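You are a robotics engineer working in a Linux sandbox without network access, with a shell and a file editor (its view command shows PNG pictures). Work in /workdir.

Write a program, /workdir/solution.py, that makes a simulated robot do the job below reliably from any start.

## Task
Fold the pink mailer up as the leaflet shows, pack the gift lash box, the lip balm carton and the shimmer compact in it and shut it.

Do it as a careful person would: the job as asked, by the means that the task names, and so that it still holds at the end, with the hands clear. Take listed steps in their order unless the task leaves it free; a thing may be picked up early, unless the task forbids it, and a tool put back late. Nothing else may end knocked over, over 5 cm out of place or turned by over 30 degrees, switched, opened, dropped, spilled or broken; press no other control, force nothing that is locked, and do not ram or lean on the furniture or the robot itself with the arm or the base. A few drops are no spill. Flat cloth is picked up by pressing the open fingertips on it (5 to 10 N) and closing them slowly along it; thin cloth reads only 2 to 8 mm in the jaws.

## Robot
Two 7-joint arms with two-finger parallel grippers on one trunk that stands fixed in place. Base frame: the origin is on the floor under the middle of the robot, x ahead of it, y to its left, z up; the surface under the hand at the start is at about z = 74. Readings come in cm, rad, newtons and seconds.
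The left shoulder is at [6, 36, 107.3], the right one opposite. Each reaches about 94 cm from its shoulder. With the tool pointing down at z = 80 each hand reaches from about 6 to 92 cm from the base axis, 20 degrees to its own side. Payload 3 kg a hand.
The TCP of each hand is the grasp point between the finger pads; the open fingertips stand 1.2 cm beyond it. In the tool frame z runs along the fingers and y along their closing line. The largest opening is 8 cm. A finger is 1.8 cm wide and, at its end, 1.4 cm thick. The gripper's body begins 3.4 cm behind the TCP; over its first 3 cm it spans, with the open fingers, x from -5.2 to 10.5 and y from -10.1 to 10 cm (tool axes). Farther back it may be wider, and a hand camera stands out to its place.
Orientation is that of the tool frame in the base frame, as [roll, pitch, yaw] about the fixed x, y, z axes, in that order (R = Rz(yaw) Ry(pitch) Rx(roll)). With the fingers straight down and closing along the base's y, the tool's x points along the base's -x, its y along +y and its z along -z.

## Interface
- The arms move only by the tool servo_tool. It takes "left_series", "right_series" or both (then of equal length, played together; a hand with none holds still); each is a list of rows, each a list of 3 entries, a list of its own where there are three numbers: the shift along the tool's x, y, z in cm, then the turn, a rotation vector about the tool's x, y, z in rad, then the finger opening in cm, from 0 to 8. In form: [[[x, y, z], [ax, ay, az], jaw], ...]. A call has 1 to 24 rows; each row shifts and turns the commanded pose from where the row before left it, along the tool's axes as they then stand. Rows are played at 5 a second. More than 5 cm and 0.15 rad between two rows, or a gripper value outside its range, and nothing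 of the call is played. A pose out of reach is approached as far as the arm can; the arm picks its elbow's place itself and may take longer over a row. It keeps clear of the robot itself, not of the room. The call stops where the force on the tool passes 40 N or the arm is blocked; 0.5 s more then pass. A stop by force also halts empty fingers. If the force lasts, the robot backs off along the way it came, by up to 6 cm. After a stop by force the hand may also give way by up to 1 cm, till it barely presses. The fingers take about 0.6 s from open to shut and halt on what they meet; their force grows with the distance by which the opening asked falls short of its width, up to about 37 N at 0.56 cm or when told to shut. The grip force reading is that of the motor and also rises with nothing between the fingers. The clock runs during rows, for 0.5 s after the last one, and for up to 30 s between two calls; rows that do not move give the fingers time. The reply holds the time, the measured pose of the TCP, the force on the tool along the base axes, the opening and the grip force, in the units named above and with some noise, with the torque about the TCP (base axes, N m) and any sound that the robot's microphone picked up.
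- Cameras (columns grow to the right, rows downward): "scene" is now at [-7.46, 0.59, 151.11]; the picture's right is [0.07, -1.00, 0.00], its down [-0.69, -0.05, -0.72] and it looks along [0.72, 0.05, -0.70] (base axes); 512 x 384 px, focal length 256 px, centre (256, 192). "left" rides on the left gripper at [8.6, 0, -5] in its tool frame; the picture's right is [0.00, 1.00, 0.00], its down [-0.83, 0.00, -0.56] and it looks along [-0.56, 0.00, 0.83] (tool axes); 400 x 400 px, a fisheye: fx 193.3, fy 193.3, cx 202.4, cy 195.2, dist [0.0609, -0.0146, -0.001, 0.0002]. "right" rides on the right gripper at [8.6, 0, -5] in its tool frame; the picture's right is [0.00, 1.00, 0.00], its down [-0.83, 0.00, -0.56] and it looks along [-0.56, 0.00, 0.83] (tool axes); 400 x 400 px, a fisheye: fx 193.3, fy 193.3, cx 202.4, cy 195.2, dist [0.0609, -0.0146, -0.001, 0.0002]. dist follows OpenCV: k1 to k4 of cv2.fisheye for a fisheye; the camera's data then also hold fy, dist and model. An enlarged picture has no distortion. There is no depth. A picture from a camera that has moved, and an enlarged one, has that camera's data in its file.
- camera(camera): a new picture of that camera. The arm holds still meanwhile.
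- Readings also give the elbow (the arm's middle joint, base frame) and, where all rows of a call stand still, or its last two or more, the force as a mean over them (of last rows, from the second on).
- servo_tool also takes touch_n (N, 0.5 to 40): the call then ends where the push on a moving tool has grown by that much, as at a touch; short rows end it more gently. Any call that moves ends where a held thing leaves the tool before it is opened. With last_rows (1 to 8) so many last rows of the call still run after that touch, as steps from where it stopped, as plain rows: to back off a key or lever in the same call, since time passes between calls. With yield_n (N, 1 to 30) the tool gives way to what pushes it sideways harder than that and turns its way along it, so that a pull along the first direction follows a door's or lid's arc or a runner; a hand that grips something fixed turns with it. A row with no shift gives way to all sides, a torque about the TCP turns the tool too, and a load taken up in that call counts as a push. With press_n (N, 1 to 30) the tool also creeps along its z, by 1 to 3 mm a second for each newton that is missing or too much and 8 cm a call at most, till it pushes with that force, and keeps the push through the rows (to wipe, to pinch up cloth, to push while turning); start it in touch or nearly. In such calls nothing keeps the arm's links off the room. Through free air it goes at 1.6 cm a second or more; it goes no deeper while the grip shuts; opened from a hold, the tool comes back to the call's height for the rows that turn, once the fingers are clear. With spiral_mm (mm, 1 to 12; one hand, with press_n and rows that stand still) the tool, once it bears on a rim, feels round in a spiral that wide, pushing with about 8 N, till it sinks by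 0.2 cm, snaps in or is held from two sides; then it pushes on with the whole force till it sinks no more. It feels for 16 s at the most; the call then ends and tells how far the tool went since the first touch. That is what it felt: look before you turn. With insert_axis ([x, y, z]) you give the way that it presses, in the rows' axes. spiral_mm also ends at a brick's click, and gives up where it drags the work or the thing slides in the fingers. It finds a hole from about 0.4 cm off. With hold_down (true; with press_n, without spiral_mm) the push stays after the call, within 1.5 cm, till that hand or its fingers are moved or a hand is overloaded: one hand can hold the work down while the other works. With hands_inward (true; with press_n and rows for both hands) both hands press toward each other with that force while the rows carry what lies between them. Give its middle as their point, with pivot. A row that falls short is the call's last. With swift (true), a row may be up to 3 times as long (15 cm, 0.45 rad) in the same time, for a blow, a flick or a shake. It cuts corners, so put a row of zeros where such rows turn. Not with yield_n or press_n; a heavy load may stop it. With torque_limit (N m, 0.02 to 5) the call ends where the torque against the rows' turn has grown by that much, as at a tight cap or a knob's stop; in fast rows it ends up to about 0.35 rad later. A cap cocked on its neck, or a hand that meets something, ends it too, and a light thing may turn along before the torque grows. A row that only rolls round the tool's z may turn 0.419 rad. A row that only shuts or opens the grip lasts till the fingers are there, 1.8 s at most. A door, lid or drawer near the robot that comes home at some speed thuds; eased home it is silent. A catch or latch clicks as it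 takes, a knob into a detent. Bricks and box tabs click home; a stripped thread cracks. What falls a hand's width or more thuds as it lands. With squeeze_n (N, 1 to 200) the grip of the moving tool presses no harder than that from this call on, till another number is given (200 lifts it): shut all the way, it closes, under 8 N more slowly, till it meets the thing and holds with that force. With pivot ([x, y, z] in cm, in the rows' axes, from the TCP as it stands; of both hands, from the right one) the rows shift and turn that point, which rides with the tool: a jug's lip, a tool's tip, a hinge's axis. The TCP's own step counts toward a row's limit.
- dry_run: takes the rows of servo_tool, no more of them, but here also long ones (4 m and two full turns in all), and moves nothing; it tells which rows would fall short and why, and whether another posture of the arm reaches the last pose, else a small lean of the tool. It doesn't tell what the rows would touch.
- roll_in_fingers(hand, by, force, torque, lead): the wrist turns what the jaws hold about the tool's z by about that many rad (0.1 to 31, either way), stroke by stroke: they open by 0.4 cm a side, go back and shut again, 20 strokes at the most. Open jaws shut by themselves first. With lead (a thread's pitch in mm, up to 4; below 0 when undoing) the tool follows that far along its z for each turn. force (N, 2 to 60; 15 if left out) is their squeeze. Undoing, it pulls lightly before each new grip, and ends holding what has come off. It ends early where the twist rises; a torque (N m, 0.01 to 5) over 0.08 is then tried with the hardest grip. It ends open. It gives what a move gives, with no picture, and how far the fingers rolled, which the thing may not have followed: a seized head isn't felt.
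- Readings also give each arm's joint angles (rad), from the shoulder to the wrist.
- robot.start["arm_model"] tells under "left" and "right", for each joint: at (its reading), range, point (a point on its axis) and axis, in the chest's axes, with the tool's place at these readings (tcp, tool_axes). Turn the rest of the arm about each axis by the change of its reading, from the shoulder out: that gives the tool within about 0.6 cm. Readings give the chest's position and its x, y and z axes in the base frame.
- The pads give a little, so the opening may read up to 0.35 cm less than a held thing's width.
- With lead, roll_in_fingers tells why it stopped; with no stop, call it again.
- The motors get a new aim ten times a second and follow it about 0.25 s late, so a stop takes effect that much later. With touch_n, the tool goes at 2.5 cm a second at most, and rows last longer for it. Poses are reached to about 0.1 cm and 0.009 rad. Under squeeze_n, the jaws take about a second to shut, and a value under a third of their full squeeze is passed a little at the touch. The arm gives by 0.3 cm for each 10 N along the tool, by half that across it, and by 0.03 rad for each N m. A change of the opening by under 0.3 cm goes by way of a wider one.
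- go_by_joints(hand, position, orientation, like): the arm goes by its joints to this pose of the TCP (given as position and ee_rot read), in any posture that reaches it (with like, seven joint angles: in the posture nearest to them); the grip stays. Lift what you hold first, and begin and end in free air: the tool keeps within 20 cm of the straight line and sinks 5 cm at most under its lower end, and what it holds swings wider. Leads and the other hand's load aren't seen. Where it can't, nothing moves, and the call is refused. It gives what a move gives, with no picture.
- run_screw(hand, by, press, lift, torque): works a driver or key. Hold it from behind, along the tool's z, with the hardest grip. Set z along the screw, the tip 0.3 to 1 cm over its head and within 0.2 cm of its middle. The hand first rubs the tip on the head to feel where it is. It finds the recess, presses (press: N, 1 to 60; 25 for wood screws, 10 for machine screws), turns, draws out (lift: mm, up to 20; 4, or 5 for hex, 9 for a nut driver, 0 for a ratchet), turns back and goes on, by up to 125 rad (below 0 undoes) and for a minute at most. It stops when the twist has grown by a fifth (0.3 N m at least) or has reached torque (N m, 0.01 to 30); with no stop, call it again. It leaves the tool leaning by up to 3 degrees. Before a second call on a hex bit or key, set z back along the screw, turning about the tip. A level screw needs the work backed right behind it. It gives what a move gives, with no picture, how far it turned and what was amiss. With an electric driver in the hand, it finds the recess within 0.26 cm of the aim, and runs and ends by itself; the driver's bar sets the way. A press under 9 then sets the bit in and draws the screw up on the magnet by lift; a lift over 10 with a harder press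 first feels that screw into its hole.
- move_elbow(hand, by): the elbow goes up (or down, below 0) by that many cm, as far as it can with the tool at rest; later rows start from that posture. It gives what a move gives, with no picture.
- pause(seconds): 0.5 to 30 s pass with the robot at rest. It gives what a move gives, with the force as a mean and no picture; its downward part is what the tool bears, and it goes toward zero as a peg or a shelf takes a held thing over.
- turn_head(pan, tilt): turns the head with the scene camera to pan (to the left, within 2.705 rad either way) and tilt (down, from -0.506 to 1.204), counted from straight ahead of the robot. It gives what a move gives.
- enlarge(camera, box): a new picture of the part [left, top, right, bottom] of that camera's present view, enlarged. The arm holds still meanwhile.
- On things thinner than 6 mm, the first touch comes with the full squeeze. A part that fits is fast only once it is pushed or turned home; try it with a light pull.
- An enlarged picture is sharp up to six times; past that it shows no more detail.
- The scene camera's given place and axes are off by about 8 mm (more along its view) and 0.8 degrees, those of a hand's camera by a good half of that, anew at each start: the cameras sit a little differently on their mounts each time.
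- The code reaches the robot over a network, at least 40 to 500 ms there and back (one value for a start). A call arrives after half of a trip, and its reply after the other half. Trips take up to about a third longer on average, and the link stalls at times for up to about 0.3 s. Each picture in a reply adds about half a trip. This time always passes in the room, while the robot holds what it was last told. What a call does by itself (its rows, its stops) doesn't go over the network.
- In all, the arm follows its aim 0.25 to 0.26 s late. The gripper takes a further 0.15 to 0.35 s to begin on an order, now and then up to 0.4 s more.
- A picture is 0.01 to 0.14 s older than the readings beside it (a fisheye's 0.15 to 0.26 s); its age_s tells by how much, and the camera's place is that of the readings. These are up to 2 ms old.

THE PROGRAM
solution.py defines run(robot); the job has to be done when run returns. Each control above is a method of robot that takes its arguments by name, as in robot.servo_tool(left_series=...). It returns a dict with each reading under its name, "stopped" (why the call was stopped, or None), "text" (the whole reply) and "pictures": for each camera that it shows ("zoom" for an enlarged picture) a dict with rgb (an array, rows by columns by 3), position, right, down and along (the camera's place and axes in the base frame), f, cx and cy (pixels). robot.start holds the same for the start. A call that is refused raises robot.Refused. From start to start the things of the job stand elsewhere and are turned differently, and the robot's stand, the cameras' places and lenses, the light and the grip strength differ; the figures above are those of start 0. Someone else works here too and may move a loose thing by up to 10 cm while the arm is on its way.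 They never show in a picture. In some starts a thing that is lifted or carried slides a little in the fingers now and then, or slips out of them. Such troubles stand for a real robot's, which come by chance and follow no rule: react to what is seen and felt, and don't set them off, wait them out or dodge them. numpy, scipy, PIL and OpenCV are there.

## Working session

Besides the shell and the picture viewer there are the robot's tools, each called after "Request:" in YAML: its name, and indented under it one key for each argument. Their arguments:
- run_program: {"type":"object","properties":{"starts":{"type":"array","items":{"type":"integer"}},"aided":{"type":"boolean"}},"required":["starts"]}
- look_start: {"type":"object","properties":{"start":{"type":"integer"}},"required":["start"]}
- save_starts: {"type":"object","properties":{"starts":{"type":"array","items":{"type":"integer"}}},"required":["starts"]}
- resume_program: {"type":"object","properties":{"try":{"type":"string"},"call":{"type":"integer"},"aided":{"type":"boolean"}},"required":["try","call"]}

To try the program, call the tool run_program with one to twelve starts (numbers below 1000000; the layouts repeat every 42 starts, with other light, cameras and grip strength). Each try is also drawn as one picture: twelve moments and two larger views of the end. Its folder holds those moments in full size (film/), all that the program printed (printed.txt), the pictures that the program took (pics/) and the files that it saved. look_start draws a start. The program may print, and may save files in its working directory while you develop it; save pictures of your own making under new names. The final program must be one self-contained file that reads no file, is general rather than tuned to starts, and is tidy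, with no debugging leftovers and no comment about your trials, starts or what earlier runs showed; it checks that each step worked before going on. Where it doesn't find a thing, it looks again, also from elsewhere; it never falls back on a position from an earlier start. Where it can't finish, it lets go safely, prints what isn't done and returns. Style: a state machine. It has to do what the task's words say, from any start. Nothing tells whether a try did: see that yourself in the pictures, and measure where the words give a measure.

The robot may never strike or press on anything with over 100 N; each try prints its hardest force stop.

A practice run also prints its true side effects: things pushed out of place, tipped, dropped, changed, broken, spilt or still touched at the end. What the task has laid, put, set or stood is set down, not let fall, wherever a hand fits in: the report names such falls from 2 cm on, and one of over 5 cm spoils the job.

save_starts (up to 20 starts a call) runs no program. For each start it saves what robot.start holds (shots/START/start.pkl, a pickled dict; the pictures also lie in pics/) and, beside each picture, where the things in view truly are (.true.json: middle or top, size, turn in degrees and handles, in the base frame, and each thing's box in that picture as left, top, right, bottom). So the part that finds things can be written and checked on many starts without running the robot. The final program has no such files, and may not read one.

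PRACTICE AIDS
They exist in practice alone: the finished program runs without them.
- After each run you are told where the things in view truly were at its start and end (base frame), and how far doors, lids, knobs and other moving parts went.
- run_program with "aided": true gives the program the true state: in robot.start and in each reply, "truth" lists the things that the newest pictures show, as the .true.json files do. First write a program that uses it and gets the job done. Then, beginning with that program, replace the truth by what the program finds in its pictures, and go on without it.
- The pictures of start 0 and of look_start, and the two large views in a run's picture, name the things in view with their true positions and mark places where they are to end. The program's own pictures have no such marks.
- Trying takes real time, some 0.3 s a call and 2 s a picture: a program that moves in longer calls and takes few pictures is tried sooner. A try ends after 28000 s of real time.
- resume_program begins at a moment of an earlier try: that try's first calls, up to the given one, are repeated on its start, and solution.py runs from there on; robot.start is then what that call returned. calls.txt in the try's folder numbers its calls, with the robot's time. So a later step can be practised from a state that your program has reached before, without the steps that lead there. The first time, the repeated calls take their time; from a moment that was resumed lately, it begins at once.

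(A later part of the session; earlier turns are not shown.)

```bash
cd /workdir && cat src/g_job.py
```

```text
# ---------------------------------------------------------------- the job

ELBOW_SWING = {1: 0, -1: 50}


def angles(name, low, high, step=5):
    return [{name: float(angle)} for angle in range(low, high + 1, step)]


def side_parts(side):
    return [f'{HAND[side]} {part}' for part in ('outer', 'ridge', 'inner')]


def side_shapes(side):
    """How a side may stand: latched, flat or anywhere on its way."""
    shapes = [(90, 88, 92), (0, 0, 0)] + [(outer, top / 2, top / 2)
                                         for outer in range(15, 76, 10) for top in range(10, 131, 20)]
    return [dict(zip(side_parts(side), shape)) for shape in shapes]


def ear_shapes(side):
    return [angles(f'{HAND[side]} front ear', -10, 110), angles(f'{HAND[side]} back ear', -50, 110)]


def lid_shapes():
    """How the lid may stand: with its tuck flap behind the front wall, or not."""
    return ([{'lid': lid, 'tuck': 90} for lid in range(92, 63, -4)]
            + [{'lid': lid, 'tuck': tuck} for lid in range(0, 89, 4) for tuck in (15, 40, 65)])


def front_hand(frame):
    """The hand that lifts the front wall: the one on whose side that wall lies."""
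    return -1 if -240 < wrap(frame.yaw + 90) - 90 < (-100 if frame.x > 48 else -115) else 1


def require(condition, complaint):
    if not condition:
        raise Trouble(complaint)


class Work:
    """What all steps share: the mailer as last seen, the hand that holds its front wall, and looking."""

    def __init__(self, robot):
        self.arms = Arms(robot)
        self.eyes = Eyes(self.arms)
        self.mailer = self.table = self.holder = self.grasp = None
        self.latched, self.unpacked, self.unsure = set(), list(GIFTS), []

    @property
    def frame(self):
        return self.mailer.frame

    def fold(self, name):
        return self.mailer.folds[name]

    def expect(self, folds):
        self.mailer = self.mailer.but(folds)

    def look(self, *doubts, cameras=()):
        fixed = {'front'} if self.holder else set()
        fixed |= {f'{HAND[side]} {part}' for side in self.latched
                  for part in ('outer', 'ridge', 'inner', 'front ear', 'back ear')}
        bent = {name for name in PANELS if self.fold(name)} | {name for choices in doubts for name in choices[0]}
        views = self.eyes.round_mailer(self.mailer)
        seen = follow_mailer(self.mailer, views, doubts, sorted(bent - fixed), cameras)
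        require(agreement(seen, views) > 0.33, 'the mailer is not seen where it should be')
        self.mailer = seen

    def withdraw(self, side, swing=0):
        """Takes a hand that is clear of the mailer to its lookout."""
        pose = lookout(self.frame, side)
        self.arms.go(side, pose, pose, step=4.5)
        self.arms.set_elbow(side, swing)

    def step_aside(self, side, swing=0):
        self.arms.go(side, aside(side), step=4.5)
        self.arms.set_elbow(side, swing)

    def take_front(self, side, x, angle=HELD):
        """Has this hand pinch the front wall and stand it at this angle; the other hand lets go of it."""
        if self.holder == side and abs(self.frame.to_local(self.grasp.position)[0] - x) > 1.5:
            self.let_go()
        if self.holder != side:
            start, jaw = (HELD, 4) if self.holder or self.latched else (68, 6)
            pose = round_front(self.frame, side, x, start, jaw)
            self.withdraw(side, ELBOW_SWING[side])
            self.arms.go(side, pose.shifted(self.frame.along(6 * side, -1, 9)), pose.backed(4.5))
            self.arms.go(side, pose, step=1)
            self.arms.grip(side, 0, squeeze_n=200)
            require(0.1 < self.arms.width(side) < 0.7, 'the front wall is not in the fingers')
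            if self.holder:
                self.let_go(HELD)
            self.holder, self.grasp = side, pose.opened(0)
            self.expect({'front': start})
        self.stand_front(angle)

    def stand_front(self, angle):
        crease, axis = self.frame.point(0, -6.4, CARD / 2), self.frame.along(1, 0, 0)
        change = self.fold('front') - angle
        path = [self.grasp.turned(crease, axis, part) for part in np.linspace(0, change, int(abs(change) / 5) + 2)]
        if change or self.arms.aims[self.holder].position[2] < self.grasp.position[2] - 0.1:
            self.arms.go(self.holder, *path)
        self.grasp = path[-1]
        self.expect({'front': angle})

    def let_go(self, angle=None):
        """The holding hand eases the front wall to where it rests, opens and goes to its lookout."""
        if self.holder:
            self.stand_front(angle or (HELD if self.latched or self.holder < 0 else 54))
            side, self.holder = self.holder, None
            self.arms.grip(side, 3 if self.fold('front') == HELD else 6)
            clear = self.arms.aims[side].backed(5)
            self.arms.go(side, clear, clear.shifted(self.frame.along(5 * side, -4, 3)))
            self.withdraw(side)

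    def press_front(self, push):
        self.arms.go(self.holder, self.grasp.raised(-push / 24), step=0.3)
        self.arms.bear(self.holder, push)

    def carry(self, goal):
        side, start = self.holder, self.frame
        self.step_aside(-side)
        route = plan_route(self.mailer, side, self.grasp, goal, self.table)
        self.arms.go(side, self.grasp.raised(0.4), *[self.grasp.carried(start, frame).raised(0.4) for frame in route],
                     self.grasp.carried(start, goal))
        self.grasp, self.mailer = self.grasp.carried(start, goal), self.mailer.but(frame=goal)
        require(self.arms.width(side) > 0.1, 'the mailer slipped from the fingers')
        self.withdraw(-side)

    def present(self, side, x, work, wish):
        """Brings the mailer to where the work has room, and leaves this hand holding the front wall upright."""
        if self.unpacked:
            self.table.find_gifts(self.eyes.over_gifts(), self.unpacked)
        to_pick = self.table.gifts.values() if len(self.latched) == 2 else ()
        goal = choose_place(self.mailer.but({'front': HELD}), work, wish, self.table, to_pick)
        if goal is not self.frame:
            if round_front(self.frame, side, x, HELD).stretch(side) < STRETCH:
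                self.take_front(side, x)
            else:
                self.take_front(-side, -6 * side)
            self.carry(goal)
            self.look()
        self.take_front(side, x)

    def free_hands(self):
        """Lets go of everything and draws both hands back the way their fingers point."""
        for side in sorted(HAND, key=lambda side: side == self.holder):
            if self.arms.width(side) > 3 and self.arms.read(side, 'finger_force') > 10:
                self.arms.feel(side, self.arms.aims[side].raised(TABLE - self.arms.pose(side).tip()[2]), 0.3)
            if self.arms.pose(side).tip()[2] < TABLE + 27:
                clear = self.arms.aims[side].opened(min(8, max(3, self.arms.width(side) + 1)))
                self.arms.go(side, clear, clear.backed(0.6), step=0.2)
                clear = clear.backed(9 if clear.axes[2, 2] > -0.5 else 6)
                self.arms.go(side, clear, clear.raised(max(0, TABLE + 16 - clear.tip()[2])))
            self.step_aside(side)
        self.holder = None


class Job(Work):
    """The steps. Each one does what is still missing of its part, checks the result and raises Trouble if it is bad."""

    def __init__(self, robot):
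        super().__init__(robot)
        self.head_poses = itertools.cycle(((0.1, 0.85), (0.25, 0.8), (-0.05, 0.9)))

    def survey(self):
        arms, eyes = self.arms, self.eyes
        arms.move({side: [aside(side)] for side in HAND}, step=4.5)
        for side in HAND:
            arms.set_elbow(side)
        eyes.mounts.update({camera: np.zeros(6) for camera in MOUNT_DOUBT})
        eyes.turn_head(*next(self.head_poses))
        blank = search_mailer(eyes.over_table())
        middle, views = blank.frame.point(0, 6, 0), []
        for side, x, y, heading in ((-1, -10, 13, -25), (-1, -10, -13, -25), (-1, -2, 14, -110), (1, -14, -16, 50)):
            station = Pose(vec(np.clip(middle[0] + x, 36, 64), middle[1] + y, 100), turn(UP, heading) @ FINGERS_DOWN, 8)
            arms.move({side: [station] * 2, -side: [aside(-side)] * 2}, step=4.5)
            views.append(eyes.view(HAND[side]))
        arms.go(1, aside(1), step=4.5)
        views.append(eyes.zoom(middle, 36))
        blank = eyes.calibrate(blank, views[:-1], views[-1])
        require(min(agreement(blank, [view]) for view in views) > 0.5, 'the flat mailer is not seen clearly')
        self.table = Table(eyes.over_table(), self.eyes.over_gifts(), blank)
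        self.mailer = blank

    def fold_front(self):
        arms, self.unsure = self.arms, [angles('front', 0, 90)]
        if self.fold('front') > 40:
            return
        side = front_hand(self.frame)
        self.step_aside(side)
        self.step_aside(-side, 30)
        for _ in range(3):
            frame = self.frame
            x = choose_x(frame, lambda x: front_wall_work(frame, side, x), 4.4 * side if abs(wrap(frame.yaw + 90)) < 55 else 0, self.table)
            arms.go(-side, *[on_floor(frame, -side, -0.4 * x).backed(distance) for distance in (12, 4)])
            arms.go(side, at_edge(frame, x, 1, 9, 12).shifted(vec(-2, -8 * side, 0)), at_edge(frame, x, 1, 8, 6))
            self.look()
            if self.frame.gap(frame) < 1.5:
                break
            self.withdraw(side)
        arms.rest_on(-side, on_floor(self.frame, -side, -0.4 * x), 21)
        arms.bear(-side, 23, self.frame.along(0, -4.5, 0), -0.05 * x)
        self.lift_front(side, x)
        self.withdraw(side)
        arms.lift_off(-side)
        arms.go(-side, arms.aims[-side].backed(10))
        self.withdraw(-side)
        self.look(angles('front', 0, 70))
        require(self.fold('front') > 40, 'the front wall did not come up')

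    def lift_front(self, side, x):
        """One finger's side lifts the edge a little by friction, the other gets under it and swings the wall up."""
        arms, frame = self.arms, self.frame
        if self.fold('front') < 6:
            out, edge = 6.3 - 0.4, None
            arms.go(side, at_edge(frame, x, 1, 7.3, 1.2, swing=5))
            arms.go(side, at_edge(frame, x, 1, 7.2, 0.3, swing=5), at_edge(frame, x, 1, 6.8, 0.22, swing=5), step=0.12)
            low = 0.13 - 0.8 * (arms.pose(side).tip(-0.87, -2.4)[2] - arms.aims[side].tip(-0.87, -2.4)[2])
            arms.go(side, at_edge(frame, x, 1, 6.7, low, swing=5))
            while edge is None:
                arms.go(side, at_edge(frame, x, 1, out, low, swing=5), step=0.12)
                push = arms.force(side) @ frame.along(0, -1, 0)
                if push > 7:
                    edge = -6.4 - frame.to_local(arms.pose(side).tip(-0.87, -2.4))[1]
                else:
                    out -= np.clip((9 - push) / 20, 0.1, 0.4)
                    require(out > 4.9, 'the edge of the front wall is not felt')
            arms.go(side, *[at_edge(frame, x, 1, out, low + 4.8 * sin(roll), roll, 5) for roll in range(1, 7)],
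                    *[at_edge(frame, x, 1, out, low + 0.5, 6, swing) for swing in (3.3, 1.7, 0)],
                    *[at_edge(frame, x, -1, out, low, 6, swing) for swing in (-1.7, -3.3, -5)])
            give, lifts = 0.85 * (edge - out), [(low + 1.74 * sin(pry), pry) for pry in range(2, 17, 2)]
        else:
            edge, give, lifts = 6.3, 0.45, [(max(0.15, 6.3 * sin(self.fold('front')) - 0.8), 16)]
            arms.go(side, at_edge(frame, x, -1, 7.5, lifts[0][0], 6, -5, 16))
        lifts += [(up, 16) for up in np.arange(lifts[-1][0] + 0.17, 4.85, 0.26)]
        arms.go(side, *[at_edge(frame, x, -1, edge - 6.3 + np.sqrt(6.3 ** 2 - (up + 0.4) ** 2) - 0.5 * sin(pry)
                                - ramp(up, (1.5, 4), (give, 0.15)), up, 6, -5, pry) for up, pry in lifts], step=0.4)

        def sweep(angle):
            slant = ramp(angle, (60, 90), (1, 0))
            return at_edge(frame, x, -1, edge - 6.16 + 4.85 * cos(angle) / sin(angle), 4.85, *(slant * vec(6, -5, 16)))

        arms.go(side, *map(sweep, range(60, 101, 4)))
        arms.wait(2)
        arms.go(side, sweep(80), sweep(65), at_edge(frame, x, -1, 7, 4.85), step=1)
        arms.go(side, at_edge(frame, x, -1, 9, 10).shifted(vec(-2, -8 * side, 0)))

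    def square_up(self):
        """Drags the blank by its front wall to where both hands can work on it."""
        if self.fold('back') > 20:
            return
        frame = self.frame
        side = 1 if round_front(frame, 1, 6, 68).stretch(1) < STRETCH + 1 or frame.yaw > -60 else -1
        self.table.find_gifts(self.eyes.over_gifts(), self.unpacked)
        goal = choose_place(self.mailer, back_wall_work(frame), (47, 24), self.table)
        if goal is not frame:
            x = choose_x(frame, lambda x: [(side, round_front(frame, side, x, 68))], 3 * side, self.table)
            self.take_front(side, x, 68 if side > 0 else HELD)
            self.carry(goal)
            self.let_go()
            self.look(angles('front', 35, 70), cameras=('scene',))
            require(self.frame.gap(goal) < 4, 'the mailer did not arrive at its place')

    def fold_back(self):
        arms, self.unsure = self.arms, [angles('front', 30, 90), angles('back', 0, 110)]
        if self.fold('back') > 82:
            return
        if self.fold('back') < 25:
            self.square_up()
            self.start_back()
        else:
            start = behind_wing(self.frame, max(30, self.fold('back') + 0.5 * self.fold('lid') - 15), 14.3)
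            arms.go(-1, start.shifted(self.frame.along(-9, 0, 0)), start)
        frame = self.frame
        arms.go(1, on_right_flap(frame).raised(10))
        arms.rest_on(1, on_right_flap(frame), 18)
        start = np.degrees(np.arctan2(*(frame.to_local(arms.aims[-1].tip()) - (0, 6.4, 0))[:0:-1]))
        arms.go(-1, *[behind_wing(frame, angle, ramp(angle, (50, 120), (14.3, 13.4)))
                      for angle in np.linspace(start + 10, 151, 23)])
        arms.lift_off(1)
        round_about = [Pose.by_tip(frame.point(21, 4, 12), leaning(frame, 10), 8),
                       Pose.by_tip(frame.point(19, 10, 12), leaning(frame, 90), 8),
                       on_back(frame, 118).shifted(frame.along(0, 2, 3))]
        arms.go(1, arms.aims[1].raised(3), *round_about)
        self.expect({'back': 138, 'lid': 10, 'left wing': 8})
        self.look(angles('back', 0, 150))
        require(self.fold('back') > 132, 'the back wall did not come over')
        frame = self.frame
        arms.go(1, *[on_back(frame, angle) for angle in [*range(120, 137, 4), *np.linspace(138, 158, 19)]])
        arms.wait(6)
        arms.go(1, *[on_back(frame, angle) for angle in range(158, 117, -5)], *round_about[::-1])
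        arms.go(-1, *[behind_wing(frame, angle, 13.4) for angle in range(150, 74, -5)],
                behind_wing(frame, 75, 13.4).shifted(frame.along(-10, 0, 4)))
        for side in HAND:
            self.withdraw(side)
        self.expect({'back': 90, 'lid': 1, 'left back ear': -35, 'right back ear': -35})
< truncated lines 300-344 >
...ms.go(side, *[on_front_ear(frame, side, angle) for angle in range(144, 73, -14)],
                    on_front_ear(frame, side, 72).shifted(2 * out + 3 * UP))
        if self.fold(f'{hand} back ear') < 35:
            path = [behind_back_ear(frame, side, wall, angle) for angle in (-60, *range(-48, 73, 10))]
            arms.go(side, *[pose.shifted(1.6 * out + 3 * UP) for pose in (path[5], path[0])], path[0].raised(2), *path)
            arms.wait(1)
            path = [behind_back_ear(frame, side, wall, angle) for angle in (55, 38)]
            arms.go(side, *path, path[-1].shifted(1.5 * out + 3 * UP))
        if self.fold(f'{hand} back ear') < 80:
            beside = Pose.by_tip(frame.point(23 * side, 0, 9), leaning(frame, -90), 8)
            path = [on_back_ear(frame, side, wall, angle) for angle in np.linspace(25, 150, 14)]
            arms.go(side, beside, path[0].shifted(out + 2 * UP), path[0].shifted(out), *path)
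            arms.wait(4)
            path = [on_back_ear(frame, side, wall, angle) for angle in range(137, 71, -13)]
            arms.go(side, *path, path[-1].shifted(out + 2 * UP), beside)
        self.withdraw(side)
        require(self.look_at_ears(side) > 75, f'the {hand} ears do not stay in')

    def is_rolled_in(self, side):
        outer, ridge, inner = map(self.fold, side_parts(side))
        return outer > 80 and ridge + inner > 155

    def fold_side(self, side):
        if not self.is_rolled_in(side):
            self.close_side(side)
            self.look(side_shapes(side))
            require(self.is_rolled_in(side), f'the {HAND[side]} side did not latch')
        self.latched.add(side)
        self.expect(side_shapes(side)[0] | {f'{HAND[side]} {end} ear': 90 for end in ('front', 'back')})

    def close_side(self, side):
        work = side_work(self.frame, side) + (ear_work(self.frame, side) if side > 0 else lid_work(self.frame))
        self.present(-side, -6 * side, work, (52, 22) if side > 0 else (52, 15))
        outer, ridge, inner = map(self.fold, side_parts(side))
        if outer < 20 and self.look_at_ears(side) < 73:
            self.fold_ears(side)
        self.unsure = [angles('front', 40, 90), side_shapes(side)]
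        if outer < 20:
            self.raise_flap(side)
            self.roll_in(side, 40, 22)
        else:
            self.press_front(16)
            self.roll_in(side, outer, ridge + inner)
        self.latch(side)
        self.stand_front(HELD)
        self.withdraw(side)

    def raise_flap(self, side):
        """The holding hand lifts the mailer, the other one gets under the side's flap and breaks its creases."""
        arms, frame = self.arms, self.frame
        arms.move({side: [under_flap(frame, side, 26.5, 8), under_flap(frame, side, 26.5, 1.6)],
                   -side: [self.grasp, self.grasp.raised(6)]})
        arms.go(side, under_flap(frame, side, 21.8, 1.6), step=1.2)
        arms.go(-side, self.grasp.raised(0.5), self.grasp, step=0.8)
        require(arms.width(-side) > 0.1, 'the mailer slipped from the fingers')
        self.press_front(16)
        folds = [(outer, 8) for outer in np.linspace(14, 90, 13)] + [(90, top) for top in np.linspace(20, 62, 5)]
        path = [on_flap(frame, side, *fold) for fold in folds + [(85, 40), (65, 30), (40, 25)]]
        arms.go(side, *path, path[-1].shifted(frame.along(3 * side, 0, 2)))

    def roll_in(self, side, outer, top):
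        """From these folds, stands the outer wall upright and turns the inner wall over the ears."""
        frame = self.frame
        if top < 60:
            path = [astride(frame, side, angle, top + 2, 3.2, ramp(angle, (40, 90), (36, 30)))
                    for angle in np.linspace(outer, 90, 7)]
            path = [path[0].shifted(frame.along(3 * side, 0, 0)), *path,
                    *[astride(frame, side, 90, angle, 3.2, 28) for angle in np.linspace(top + 13, 86, 8)],
                    *[astride(frame, side, 90, angle, 3.2, 26, gap) for angle, gap in ((88, 0.9), (90, 0.5), (92, 0.25))]]
        else:
            path = [on_outer(frame, side, angle) for angle in np.linspace(outer - 14, 90, 10)]
            path = [path[0].backed(8), *path, *[astride(frame, side, 90, angle, 3.2, 26, 0) for angle in (70, 80, 90)]]
        self.arms.go(side, *path, *[astride(frame, side, 90, angle, 3.2, 26, 0) for angle in (94, 96, 98)],
                     *[astride(frame, side, 90, angle, ramp(angle, (100, 145), (3.2, 4.4)),
                               ramp(angle, (100, 145), (25, 4)), 0.05) for angle in np.linspace(103, 145, 11)])

    def latch(self, side):
        """Squeezes a side's two walls together and presses the ridge with the palm till the tabs click home."""
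        arms, frame, clicks = self.arms, self.frame.moved(0.05 * side, 0), self.arms.clicks
        arms.go(side, *[round_ridge(frame, side, width, 2.55) for width in (3.2, 2.8, 2.4, 2.0, 1.6, 1.25)],
                *[round_ridge(self.frame, side, 0.5, 2.55)] * 8)
        frame = self.frame
        for _ in range(2):
            push = arms.force(side) @ frame.along(1, 0, 0)
            if abs(push) > 3:
                frame = frame.moved(np.clip(push / 22, -0.4, 0.4), 0)
                arms.go(side, round_ridge(frame, side, 0.5, 2.55))
        outward = turn(UP, bearing(side, frame.point(10 * side, 0, 0)))[:, 0]

        def at(z, jaw, inward=0.0):
            return round_ridge(frame, side, 0.9, z, jaw).shifted(
                frame.along(-side * inward, 0, 0) - 0.25 * max(0, 2.2 - z) * outward)

        def press(force, jaw, rows, inward=0.0, squeeze=200):
            arms.go(side, *[at(2.15 - force / stiffness, jaw, inward + 0.012 * row) for row in range(rows)],
                    step=0.25, squeeze_n=squeeze)
            return arms.clicks > clicks

        arms.go(side, *[at(z, 1.1) for z in (2.5, 2.45, 2.4, 2.3, 1.3)], step=0.3)
        stiffness = np.clip(arms.force(side)[2] / max(0.5, arms.pose(side).tip()[2] - TABLE - 1.3), 16, 32)
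        for squeeze in (13, 15, 11, 17):
            if press(26, 1.1, 9):
                break
            arms.go(side, at(2.4, 1.1), step=0.5)
            arms.go(side, *[at(2.4, 0)] * 8, squeeze_n=7)
            if press(31, 0, 11, squeeze=squeeze) or press(31, 1.1, 8, 0.13):
                break
            arms.go(side, at(2.45, 1.1), step=0.5)
            arms.go(side, *[at(2.45, 0.5)] * 6, *[at(z, 1.1) for z in (2.44, 2.4, 2.3)])
        press(27, 1.4, 6, 0.1)
        arms.go(side, at(2.4, 1.4), at(2.8, 3), at(10, 3), step=1.2)

    def pack(self, gift):
        self.unsure = []
        self.let_go()
        self.arms.go(-1, lookout(self.frame, -1), step=4.5)
        self.step_aside(1)
        self.look()
        if not gift.lies_in(self.frame, self.eyes.zoom(self.frame.origin, 20)):
            self.seek(gift)
            if self.crowds(gift) > 0.8:
                self.present(1, 5, lid_work(self.frame), (52, 15))
                self.let_go()
                self.step_aside(1)
            self.pick_up(gift)
            self.put_in(gift)
        self.unpacked.remove(gift)
        self.table.gifts.pop(gift, None)

    def seek(self, gift):
        """Looks for a gift with the head's camera, and failing that with the right hand's."""
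        if any(self.table.find_gifts(view(), [gift]) for view in (self.eyes.over_gifts, self.eyes.over_table)):
            return
        for x, y in ((45, -30), (64, -30), (64, -8), (45, -8)):
            station = Pose(vec(x, y, 104), FINGERS_DOWN, 8)
            self.arms.go(1, station, station, step=4.5)
            if self.table.find_gifts(self.eyes.view('right'), [gift]):
                return
        raise Trouble(f'the {gift.name} is not seen')

    def crowds(self, gift):
        return crowding(self.mailer.standing(), self.frame, [self.table.gifts[gift]])

    def pick_up(self, gift):
        arms, frame = self.arms, self.table.gifts[gift]
        arms.go(1, round_gift(gift, frame, 14), step=4.5)
        for height in (6, 6, 14, 6, 6):
            require(self.crowds(gift) < 2.5, f'the {gift.name} lies too close to the mailer')
            arms.go(1, round_gift(gift, frame, height), round_gift(gift, frame, height))
            seen = gift.find(self.eyes.view('right'), frame.origin[:2], (16, 16))
            near = seen and height < 10 and np.linalg.norm(seen.origin - frame.origin) < 1.2
            frame = self.table.gifts[gift] = seen or frame
            if near:
                break
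        else:
            raise Trouble(f'the {gift.name} is not seen from above')
        arms.go(1, round_gift(gift, frame, 2.6))
        arms.go(1, round_gift(gift, frame, 0.6), step=0.4, touch_n=8)
        arms.feel(1, round_gift(gift, frame, -BOARD - 0.2))
        arms.go(1, arms.aims[1].raised(max(0.1, 0.45 - 4 * abs(arms.aims[1].axes[2, 1]))))
        arms.grip(1, 0, squeeze_n=20)
        self.check_hold(gift)

    def check_hold(self, gift):
        require(gift.width - 1.2 < self.arms.width(1) < gift.width + 0.8, f'the {gift.name} is not in the fingers')

    def put_in(self, gift):
        """Carries the gift low and wide of the lid, then over the side wall and down as far as the hand fits."""
        arms, lifted = self.arms, self.arms.aims[1].raised(3)
        outward = self.frame.along(max(29 - self.frame.to_local(lifted.position)[0], 0), 0, 0)
        arms.go(1, lifted, lifted.shifted(outward), over_slot(self.frame, 29, 4))
        self.check_hold(gift)
        self.look()
        frame = self.frame
        arms.go(1, *[over_slot(frame, x, z) for x, z in ((29, 4), (24, 4), (22, 9), (gift.slot, 9), (gift.slot, 4.5))])
        self.check_hold(gift)
        arms.feel(1, over_slot(frame, gift.slot, 2.2), 0.3)
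        arms.grip(1, arms.width(1) + 0.7)
        arms.go(1, over_slot(frame, gift.slot, 11).opened(arms.aims[1].jaw), over_slot(frame, 0, 12).opened(8))
        inside = gift.lies_in(frame, self.eyes.view('right'))
        arms.go(1, over_slot(frame, 29, 12).opened(8))
        require(inside, f'the {gift.name} is not in the mailer')

    def lid_lean(self):
        return self.fold('back') + self.fold('lid') - 90

    def fold_tuck(self):
        arms, self.unsure = self.arms, [angles('tuck', 0, 70)]
        self.withdraw(1)
        self.look(*self.unsure)
        if self.fold('tuck') < 30:
            self.present(-1, -6, lid_work(self.frame), (52, 15))
            self.press_front(12)
            frame, lid, start = self.frame, self.lid_lean(), self.fold('tuck')
            arms.go(1, round_tuck(frame, lid, start, 5, 18), round_tuck(frame, lid, start, 5))
            arms.grip(1, 0, squeeze_n=200)
            if arms.width(1) > 0.1:
                arms.go(1, *[round_tuck(frame, lid, angle, 0) for angle in np.linspace(start, 92, 14)])
                arms.wait(1)
                arms.go(1, *[round_tuck(frame, lid, angle, 0) for angle in np.linspace(92, 48, 5)])
            arms.grip(1, 3)
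            arms.go(1, round_tuck(frame, lid, 48, 3, 19))
            self.withdraw(1)
            self.look(*self.unsure)
            require(self.fold('tuck') > 30, 'the tuck flap is not folded')

    def fold_wing(self, side):
        arms, name = self.arms, f'{HAND[side]} wing'
        self.unsure = [angles(name, 0, 108, 4)]
        if self.holder == side:
            self.withdraw(-side)
        self.present(-side, -6 if side > 0 else 5, lid_work(self.frame), (52, 15))
        self.press_front(12)
        for hold in (0.5, 4, 12):
            frame, lid = self.frame, self.lid_lean()
            path = [on_wing(frame, side, lid, angle) for angle in (-30, *range(-10, 81, 10))]
            arms.go(side, path[0].shifted(frame.along(7 * side, 0, 0)), *path,
                    *[round_wing(frame, side, lid, 9.95, 3.4, jaw) for jaw in (1, 2, 3, 4.4, 4.4, 4.4)])
            arms.go(side, round_wing(frame, side, lid, 6.2, 3.4, 4.4), step=0.6)
            arms.go(side, *[round_wing(frame, side, lid, 6.2, *jaws) for jaws in ((3, 3.7), (2.5, 3), (2, 2.3), (1.4, 1.6))],
                    round_wing(frame, side, lid, 6.2, 0.8, 1).opened(0), squeeze_n=200)
            arms.wait(hold)
            arms.go(side, *[round_wing(frame, side, lid, 6.2, *jaws) for jaws in ((1.5, 2), (2.4, 3.2), (3.4, 4.4), (3.4, 4.4))],
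                    round_wing(frame, side, lid, 10.5, 3.4, 4.4), step=1.2)
            arms.go(side, round_wing(frame, side, lid, 19, 3.4, 4.4))
            self.withdraw(side)
            self.look(*self.unsure)
            if self.fold(name) > 90:
                return
        require(self.fold(name) > 86, f'the {name} does not stay in')

    def lid_path(self):
        """From where the lid stands, the left hand's way that curls the tuck flap in and steers it behind the wall."""
        frame, start = self.frame, self.lid_lean()
        if start > 62:
            return [on_lid(frame, 60, 0, 6.5)]
        stages = [(-4, 30, 0), (-4, 50, 0), (-1, 65, 0), (3, 80, 0), (8, 95, 0), (14, 105, 0), (22, 110, 0.1),
                  (30, 112, 0.2), (38, 113, 0.3), (46, 113, 0.3), (53, 113, 0.3), (59, 113, 0.3), (64, 113, 0.3),
                  (68, 112, 0.3), (71, 110, 0.3)]
        stages = [(max(lid, start - 12), tuck, slack) for lid, tuck, slack in stages]
        return ([on_tuck(frame, lid, tuck, ramp(lid, (9, 64), (0, 35)), slack) for lid, tuck, slack in stages]
                + [on_lid(frame, 71 + 5 * part, 35 * (1 - part), 4 + 2.5 * part) for part in np.linspace(0.2, 1, 6)])

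    def shut(self):
        arms = self.arms
        self.let_go()
        self.look()
        frame, self.unsure = self.frame, [lid_shapes()]
        arms.go(1, on_ridge(frame, 5, 19))
        arms.rest_on(1, on_ridge(frame, 0), 17)
        path = self.lid_path()
        arms.go(-1, path[0].shifted(frame.along(-22, 0, 3)), path[0].raised(3), path[0])
        arms.go(-1, *path, step=1)
        arms.go(-1, on_lid(frame, 92, 0, 6.5), step=0.5)
        arms.go(-1, *[on_lid(frame, 92, 12, jaw) for jaw in (6.5, 6.1, 5.7, 5.35, 5, 4.65, 4.3)])
        arms.wait(10)
        arms.go(-1, on_lid(frame, 92, 12, 4.3).opened(6).raised(0.6), on_lid(frame, 92, 0, 6).raised(10), step=1)
        arms.lift_off(1)
        arms.go(1, on_ridge(frame, 5, 19))
        for side in HAND:
            self.withdraw(side)
        arms.wait(3)
        self.look(*self.unsure)
        require(self.lid_lean() > 83 and self.fold('tuck') > 75, 'the lid does not stay shut')

    def recover(self):
        """Lets go, and finds the mailer and the folds that were being made afresh."""
        self.free_hands()
        if self.table:
            view = self.eyes.over_table()
            self.mailer = max((follow_mailer(guess, [view], self.unsure, [])
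                               for guess in (self.mailer, search_mailer(view, self.mailer.folds))),
                              key=lambda guess: agreement(guess, [view]))
            for side in HAND:
                self.withdraw(side)
            self.look(*self.unsure)
```

```bash
cd /workdir && sed -n 295,348p src/g_job.py; cat src/h_run.py; sed -n '160,400p' runs/059_start13/printed.txt | cut -c1-260
```

```text
        arms.go(-1, *[behind_wing(frame, angle, 13.4) for angle in range(150, 74, -5)],
                behind_wing(frame, 75, 13.4).shifted(frame.along(-10, 0, 4)))
        for side in HAND:
            self.withdraw(side)
        self.expect({'back': 90, 'lid': 1, 'left back ear': -35, 'right back ear': -35})
        self.look(angles('back', 45, 110), *[angles(f'{hand} back ear', -60, 10) for hand in HAND.values()])
        require(self.fold('back') > 82, 'the back wall does not stay up')

    def start_back(self):
        """The right hand tips the blank up, the left one gets under the wing, and the back crease is broken."""
        arms = self.arms
        self.take_front(1, 3, 58)
        frame, grasp = self.frame, self.grasp

        def tipped(angle):
            return Pose(grasp.turned(frame.point(0, 30.8, 0), frame.along(1, 0, 0), -angle).position, grasp.axes, 0)

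        arms.go(-1, under_wing(frame, 19, 12, 45), under_wing(frame, 18, 1.2, 45))
        arms.go(1, *map(tipped, np.linspace(0, 22, 6)))
        arms.go(-1, under_wing(frame, 13.2, 1.2, 45), step=1.2)
        parts = np.linspace(0, 1, 13)[1:]
        arms.move({-1: [under_wing(frame, 13.2 - 1.7 * part, 1.2 + 4.6 * part, 45 + 41 * part) for part in parts],
                   1: [tipped(22 * (1 - part)) for part in parts]})
        require(arms.width(1) > 0.1, 'the mailer slipped from the fingers')
        arms.grip(1, 6)
        self.holder = None
        arms.go(1, arms.aims[1].backed(10), amid_floor(frame).raised(11))
        arms.rest_on(1, amid_floor(frame), 15)
        arms.go(-1, *[behind_wing(frame, angle) for angle in [*range(32, 86, 4), 70, 55, 42, 30]])
        arms.lift_off(1)
        arms.go(1, arms.aims[1].raised(9))

    def look_at_ears(self, side):
        """The smaller of the folds of this side's ears."""
        self.look(*ear_shapes(side))
        return min(self.fold(f'{HAND[side]} {end} ear') for end in ('front', 'back'))

    def fold_ears(self, side):
        arms, hand, self.unsure = self.arms, HAND[side], [angles('front', 40, 90), *ear_shapes(side)]
        work = ear_work(self.frame, side) + (side_work(self.frame, side) if side > 0 else [])
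        self.present(-side, -6 * side, work, (52, 22))
        self.withdraw(side, ELBOW_SWING[side])
        self.look_at_ears(side)
        frame, wall, out = self.frame, self.fold('back'), self.frame.along(4 * side, 0, 0)
        if self.fold(f'{hand} front ear') < 80:
            path = [on_front_ear(frame, side, angle)
                    for angle in np.linspace(np.clip(self.fold(f'{hand} front ear') - 25, -14, 50), 158, 17)]
            arms.go(side, path[0].shifted(out + 5 * UP), path[0].shifted(0.5 * out + UP), *path)
            arms.wait(2)
            arms.go(side, *[on_front_ear(frame, side, angle) for angle in range(144, 73, -14)],
                    on_front_ear(frame, side, 72).shifted(2 * out + 3 * UP))
        if self.fold(f'{hand} back ear') < 35:
            path = [behind_back_ear(frame, side, wall, angle) for angle in (-60, *range(-48, 73, 10))]
            arms.go(side, *[pose.shifted(1.6 * out + 3 * UP) for pose in (path[5], path[0])], path[0].raised(2), *path)


# ---------------------------------------------------------------- the state machine

TRIES = 4


class State(enum.Enum):
    SURVEY = 'find the mailer'
    FRONT_WALL = 'fold up the front wall'
    BACK_WALL = 'fold up the back wall'
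    LEFT_EARS = 'fold in the left ears'
    RIGHT_EARS = 'fold in the right ears'
    RIGHT_SIDE = 'roll in the right side'
    LEFT_SIDE = 'roll in the left side'
    LASH_BOX = 'pack the gift lash box'
    BALM = 'pack the lip balm carton'
    COMPACT = 'pack the shimmer compact'
    TUCK = 'fold the tuck flap'
    RIGHT_WING = 'fold the right wing'
    LEFT_WING = 'fold the left wing'
    LID = 'shut the lid'
    RECOVER = 'let go and look again'
    FINISH = 'take the hands away'
    END = 'end'


def run(robot):
    job = Job(robot)
    machine = {  # state: (its action, the action's arguments, the state that follows if it works)
        State.SURVEY: (job.survey, (), State.FRONT_WALL),
        State.FRONT_WALL: (job.fold_front, (), State.BACK_WALL),
        State.BACK_WALL: (job.fold_back, (), State.LEFT_EARS),
        State.LEFT_EARS: (job.fold_ears, (-1,), State.RIGHT_EARS),
        State.RIGHT_EARS: (job.fold_ears, (1,), State.RIGHT_SIDE),
        State.RIGHT_SIDE: (job.fold_side, (1,), State.LEFT_SIDE),
        State.LEFT_SIDE: (job.fold_side, (-1,), State.LASH_BOX),
        State.LASH_BOX: (job.pack, (GIFTS[0],), State.BALM),
        State.BALM: (job.pack, (GIFTS[1],), State.COMPACT),
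        State.COMPACT: (job.pack, (GIFTS[2],), State.TUCK),
        State.TUCK: (job.fold_tuck, (), State.RIGHT_WING),
        State.RIGHT_WING: (job.fold_wing, (1,), State.LEFT_WING),
        State.LEFT_WING: (job.fold_wing, (-1,), State.LID),
        State.LID: (job.shut, (), State.FINISH),
        State.RECOVER: (job.recover, (), None),
        State.FINISH: (job.free_hands, (), State.END),
    }
    to_do = [state for state in machine if state not in (State.RECOVER, State.FINISH)]
    state, failures = State.SURVEY, 0
    while state is not State.END:
        action, arguments, following = machine[state]
        try:
            action(*arguments)
        except (Trouble, robot.Refused) as trouble:
            print(f'Could not {state.value}: {trouble}.')
            failures += 1
            state = State.RECOVER if failures < TRIES and to_do else State.FINISH if failures < TRIES + 2 else State.END
        else:
            if state in to_do:
                to_do.remove(state)
                failures = 0
            state = following or to_do[0]
    print('Not done: ' + ', '.join(state.value for state in to_do) + '.' if to_do else 'The mailer is packed and shut.')
. #232 fold_ears:1446 r e[ 0.04 -0.19  0.02] 0d F[0. 0. 1.] w8.01/0
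. #233 withdraw:1162 r e[0.02 0.02 0.26] 0d F[-0.  0.  0.] w8.01/0
L13 #236 t459 look_at_ears a0.79 2s (52.1,34.1,-90.2) err[ 0.01 -0.03  0.18] fr=87 ba=76 rfe=88 LID=0 |rbe~85
== fold_side [1] #236 t459
L14 #240 t459 look_at_ears a0.80 2s (52.1,34.0,-90.0) err[-0.04 -0.05 -0.08] fr=87 ba=76 rfe=88 LID=0 |rbe~85
. #241 raise_flap:1482 r e[ 0.06 -0.09 -0.06] 0d F[ 0.  1. -1.] w0.01/29
. #241 raise_flap:1482 l e[-0.08  0.05  0.  ] 0d F[ 0. -0.  0.] w0.26/38
. #242 raise_flap:1484 r e[-0.02 -0.07 -0.09] 0d F[0. 0. 0.] w0.01/30
. #243 raise_flap:1485 l e[-0.03  0.04  0.09] 0d F[-0. -0.  2.] w0.26/38
. #244 press_front:1207 l e[0.01 0.04 0.75] 0d F[-3.  3. 26.] w0.26/38
. #245 bear:753 l e[-0.04 -0.04  0.29] 0d F[-1.  1. 10.] w0.26/38
. #246 bear:753 l e[ 0.04 -0.05  0.57] 0d F[-2. -1. 18.] w0.26/38
. #248 raise_flap:1490 r e[ 0.1  -0.03  0.  ] 0d F[ 0. -1. -0.] w0.01/30
  #250 STOP stopped in row 24 (right hand): the held thing left the tool; the commanded pose is now the measured one
. #251 play:734 l e[ 0.07 -0.05  0.57] 0d F[-2.  3. 18.] w0.26/38
. #252 roll_in:1504 r e[-0.    0.13  0.  ] 0d F[0. 2. 1.] w3.63/6
. #253 latch:1511 r e[-0.13  0.07  0.34] 0d F[-2. -2.  8.] w1.47/34
. #254 latch:1530 r e[0.1  0.15 0.96] 1d F[-2. -1. 16.] w1.12/1
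. #255 press:1526 r e[0.25 0.2  1.57] 1d F[-1. -3. 27.] w1.14/4
  #256 STOP stopped in row 4 (right hand): the held thing left the tool; the commanded pose is now the measured one
. #257 play:734 l e[ 0.1  -0.22  0.55] 1d F[ 0. -4. 18.] w0.26/38
. #258 latch:1535 r e[-0.03 -0.06 -0.14] 0d F[ 0. -1. -2.] w1.10/2
. #259 latch:1536 r e[ 0.01 -0.03 -0.07] 0d F[ 2. -2. -1.] w0.88/26
. #260 press:1526 r e[0.33 0.26 1.98] 1d F[ 0. -8. 30.] w0.88/25
. #261 press:1526 r e[0.36 0.32 1.89] 2d F[-2. -6. 30.] w1.19/3
  #262 STOP stopped in row 5 (right hand): the held thing left the tool; the commanded pose is now the measured one
. #263 play:734 l e[ 0.12 -0.1   0.56] 0d F[-0. -2. 17.] w0.26/38
. #264 latch:1539 r e[-0.01 -0.04 -0.11] 0d F[ 1.  2. -1.] w1.12/1
. #265 latch:1540 r e[-0.02  0.01  0.  ] 0d F[0. 3. 2.] w1.13/0
. #266 press:1526 r e[0.26 0.26 1.59] 1d F[-3. -2. 27.] w1.13/1
. #267 latch:1535 r e[ 0.04 -0.11 -0.18] 0d F[-1.  1. -0.] w1.13/1
. #268 latch:1536 r e[ 0.04 -0.08 -0.14] 0d F[1. 1. 1.] w0.93/6
. #269 press:1526 r e[0.34 0.22 1.85] 1d F[ 0. -4. 29.] w0.93/15
  #270 heard: click, click
. #270 press:1526 r e[0.32 0.21 1.71] 1d F[-2. -3. 26.] w1.10/2
. #271 press:1526 r e[0.27 0.24 1.44] 1d F[ 2.  0. 22.] w1.44/0
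. #272 latch:1542 r e[ 0.09 -0.09 -0.03] 0d F[-0. -0. -0.] w3.02/0
. #273 stand_front:1192 l e[ 0.08 -0.02  0.07] 0d F[-2. -2.  6.] w0.26/38
. #274 withdraw:1162 r e[0.2  0.11 0.07] 0d F[0. 0. 0.] w8.01/0
L15 #278 t553 fold_side a0.60 2s (52.1,34.1,-90.0) err[-0.09 -0.07 -0.48] lfe=87(92) fr=87 ba=85 ri=92(68) LID=0(-7) |ro~88 rr~69
Could not roll in the right side: the right side did not latch.
== recover [] #278 t553
. #279 free_hands:1242 r e[-0.03 -0.05 -0.05] 0d F[-1. -1. -0.] w8.01/0
. #280 free_hands:1244 r e[-0.12 -0.01 -0.19] 0d F[-1.  0.  0.] w8.01/0
. #281 step_aside:1166 r e[-0.21 -0.12 -0.12] 0d F[-0.  1. -0.] w8.01/0
. #283 free_hands:1242 l e[-0.16  0.11 -0.06] 0d F[-0.  0. -0.] w2.98/0
. #284 free_hands:1244 l e[ 0.08  0.26 -0.04] 0d F[-1.  0. -0.] w2.98/0
. #285 step_aside:1166 l e[0.12 0.23 0.02] 0d F[-1. -1. -1.] w7.96/0
. #289 withdraw:1162 r e[-0.27 -0.18  0.21] 0d F[ 0. -1.  0.] w8.01/0
. #291 withdraw:1162 l e[ 0.2  -0.17 -0.09] 0d F[-0. -1.  1.] w7.96/0
L16 #294 t588 recover a0.82 2s (52.1,34.2,-90.0) err[-0.07 -0.07 -0.14] rr=87(72) ro=90 ri=92 |fr~87
== fold_side [1] #294 t588
== fold_side [-1] #294 t588
. #296 withdraw:1162 r e[-0.07 -0.07 -0.02] 0d F[ 1.  0. -1.] w8.01/0
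. #297 take_front:1177 r e[ 0.04  0.12 -0.06] 0d F[ 0.  0. -0.] w4.02/0
. #298 take_front:1178 r e[-0.01 -0.05 -0.01] 0d F[-0.  0. -0.] w4.02/0
. #299 take_front:1179 r e[-0.01 -0.03 -0.01] 0d F[-1.  0.  0.] w0.27/39
. #300 step_aside:1166 l e[ 0.23 -0.04 -0.12] 0d F[ 1.  0. -1.] w7.96/0
. #301 carry:1214 r e[0.09 0.2  0.03] 0d F[ 0. -1.  1.] w0.27/38
. #303 withdraw:1162 l e[-0.01 -0.4  -0.13] 0d F[-0. -0. -0.] w7.96/0
L17 #306 t608 present a0.78 1s (52.1,15.1,-90.0) err[-0.11 -0.19 -0.44] fr=87 ba=85 LID=0 |
L18 #309 t608 look_at_ears a0.78 2s (52.1,15.2,-90.0) err[-0.04 -0.19 -0.39] fr=87 ba=85 lfe=87 LID=0 |lbe~82
. #312 raise_flap:1482 l e[-0.05  0.35  0.19] 0d F[ 0.  0. -0.] w0.00/29
. #312 raise_flap:1482 r e[0.23 0.26 0.17] 0d F[ 0.  0. -1.] w0.23/38
. #313 raise_flap:1484 l e[ 0.1   0.03 -0.05] 0d F[-0. -0. -0.] w0.00/29
. #314 raise_flap:1485 r e[-0.02 -0.18  0.03] 1d F[-1. -0.  5.] w0.23/38
. #315 press_front:1207 r e[-0.03 -0.15  0.67] 1d F[-1. -2. 20.] w0.23/38
. #316 bear:753 r e[-0.02 -0.13  0.51] 1d F[-4. -2. 18.] w0.23/38
. #317 bear:753 r e[ 0.05 -0.09  0.4 ] 1d F[ 1.  1. 12.] w0.23/38
. #318 bear:753 r e[ 0.05 -0.06  0.58] 1d F[ 3.  2. 12.] w0.23/38
. #319 bear:753 r e[ 0.02 -0.07  0.76] 1d F[ 0. -2. 21.] w0.23/38
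. #320 bear:753 r e[-0.06 -0.09  0.52] 1d F[ 1. -1. 17.] w0.23/38
. #322 raise_flap:1490 l e[ 0.05 -0.02 -0.1 ] 0d F[0. 0. 0.] w0.00/29
. #324 roll_in:1504 l e[0.09 0.07 0.04] 1d F[-0. -4.  1.] w3.48/1
. #325 latch:1511 l e[ 0.09 -0.14  0.29] 0d F[-4. -6.  9.] w0.93/26
. #326 latch:1518 l e[0.09 0.13 0.29] 0d F[-2.  2.  6.] w0.93/26
. #327 latch:1530 l e[ 0.32 -0.09  0.87] 1d F[-3.  1. 20.] w1.17/6
. #328 press:1526 l e[ 0.4  -0.02  1.15] 1d F[-2. -2. 25.] w1.16/6
  #329 STOP stopped in row 3 (left hand): the held thing left the tool; the commanded pose is now the measured one
. #330 play:734 r e[-0.04  0.09  0.51] 1d F[-1. -0. 10.] w0.23/38
. #331 latch:1535 l e[-0.04 -0.02  0.06] 0d F[0. 0. 0.] w1.12/0
. #332 latch:1536 l e[-0.04  0.01  0.06] 0d F[-0.  2. -0.] w0.95/6
  #333 heard: click, click
. #333 press:1526 l e[0.34 0.05 1.19] 1d F[-0.  4. 27.] w0.95/12
. #334 press:1526 l e[ 0.28 -0.02  0.99] 1d F[-0.  3. 23.] w1.45/0
. #335 latch:1542 l e[0.04 0.16 0.02] 0d F[-0.  0. -0.] w3.03/0
. #336 stand_front:1192 r e[-0.01  0.01  0.02] 0d F[1. 0. 1.] w0.23/38
. #337 withdraw:1162 l e[0.04 0.02 0.09] 0d F[-0. -0. -1.] w7.98/0
L19 #340 t672 fold_side a0.67 2s (52.1,15.0,-90.0) err[ 0.09 -0.08  0.59] fr=87 ba=86 LID=0 li=90 |lo~88 lr~95
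== pack ['gift lash box'] #340 t672
. #341 let_go:1201 r e[-0.06  0.    0.  ] 0d F[-1.  1.  0.] w3.06/0
. #342 let_go:1203 r e[ 0.2  -0.06 -0.03] 0d F[-1.  0. -0.] w3.06/0
. #343 withdraw:1162 r e[ 0.19  0.07 -0.06] 0d F[ 1. -0. -1.] w8.01/0
. #344 pack:1547 l e[-0.01  0.05  0.08] 0d F[0. 0. 0.] w7.98/0
. #346 step_aside:1166 r e[ 0.27  0.16 -0.3 ] 0d F[ 0.  0. -0.] w8.01/0
L20 #350 t686 pack a0.78 1s (52.1,14.9,-90.0) err[-0.09 -0.13 -0.22] LID=0 fr=87 ba=86 |
. #353 pick_up:1577 r e[-0.12 -0.    0.11] 0d F[-0.  0.  0.] w6.90/0
. #354 pick_up:1580 r e[ 0.01 -0.18 -0.13] 0d F[ 0. -0. -0.] w6.90/0
. #356 pick_up:1580 r e[ 0.03 -0.15 -0.16] 0d F[-0. -0. -0.] w6.90/0
. #358 pick_up:1588 r e[-0.13  0.15 -0.06] 0d F[-1. -1.  0.] w6.90/0
. #359 pick_up:1589 r e[-0.1   0.17  1.02] 0d F[-0. -0. -0.] w6.90/0
TROUBLE stopped in row 4 (right hand): the force on the tool changed by as much as was asked; the commanded pose now lies on the row's line, as far along as the tool got
   true (52.1,14.9,-90.0) ro=90 rfe=90 rr=86 ri=94 rbe=90 lr=89 lfe=90 lo=90
HALT
                                                                                                    
                                                                                                    
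                                                                                                    
                                                                                                    
                                                                                                    
                                                                                                    
                                                                                                    
                                                                                                    
                                                                                                    
                                                                                                    
                                                                                                    
                                                                                                    
                                                                                                    
                                                                                                    
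                                                                                                    
                                                                                                    
                                                                                                    
                                                                                                    
                                                                                                    
                                                                                                    
                                                                                                    
                                                                                                    
                                                                                                    
                                                                                                    
                                                                                                    
                                                                                                    
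                                                                                                    
                                                                                                    
                                                                                                    
                                                                                                    
                                                                                                    
                                                                                                    
                                                                                                    
                                                                                                    
                                                                                                    
                                                                                                    
                                                                                                    
                                                                                                    
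                                                                                                    
                                                                                                    
```

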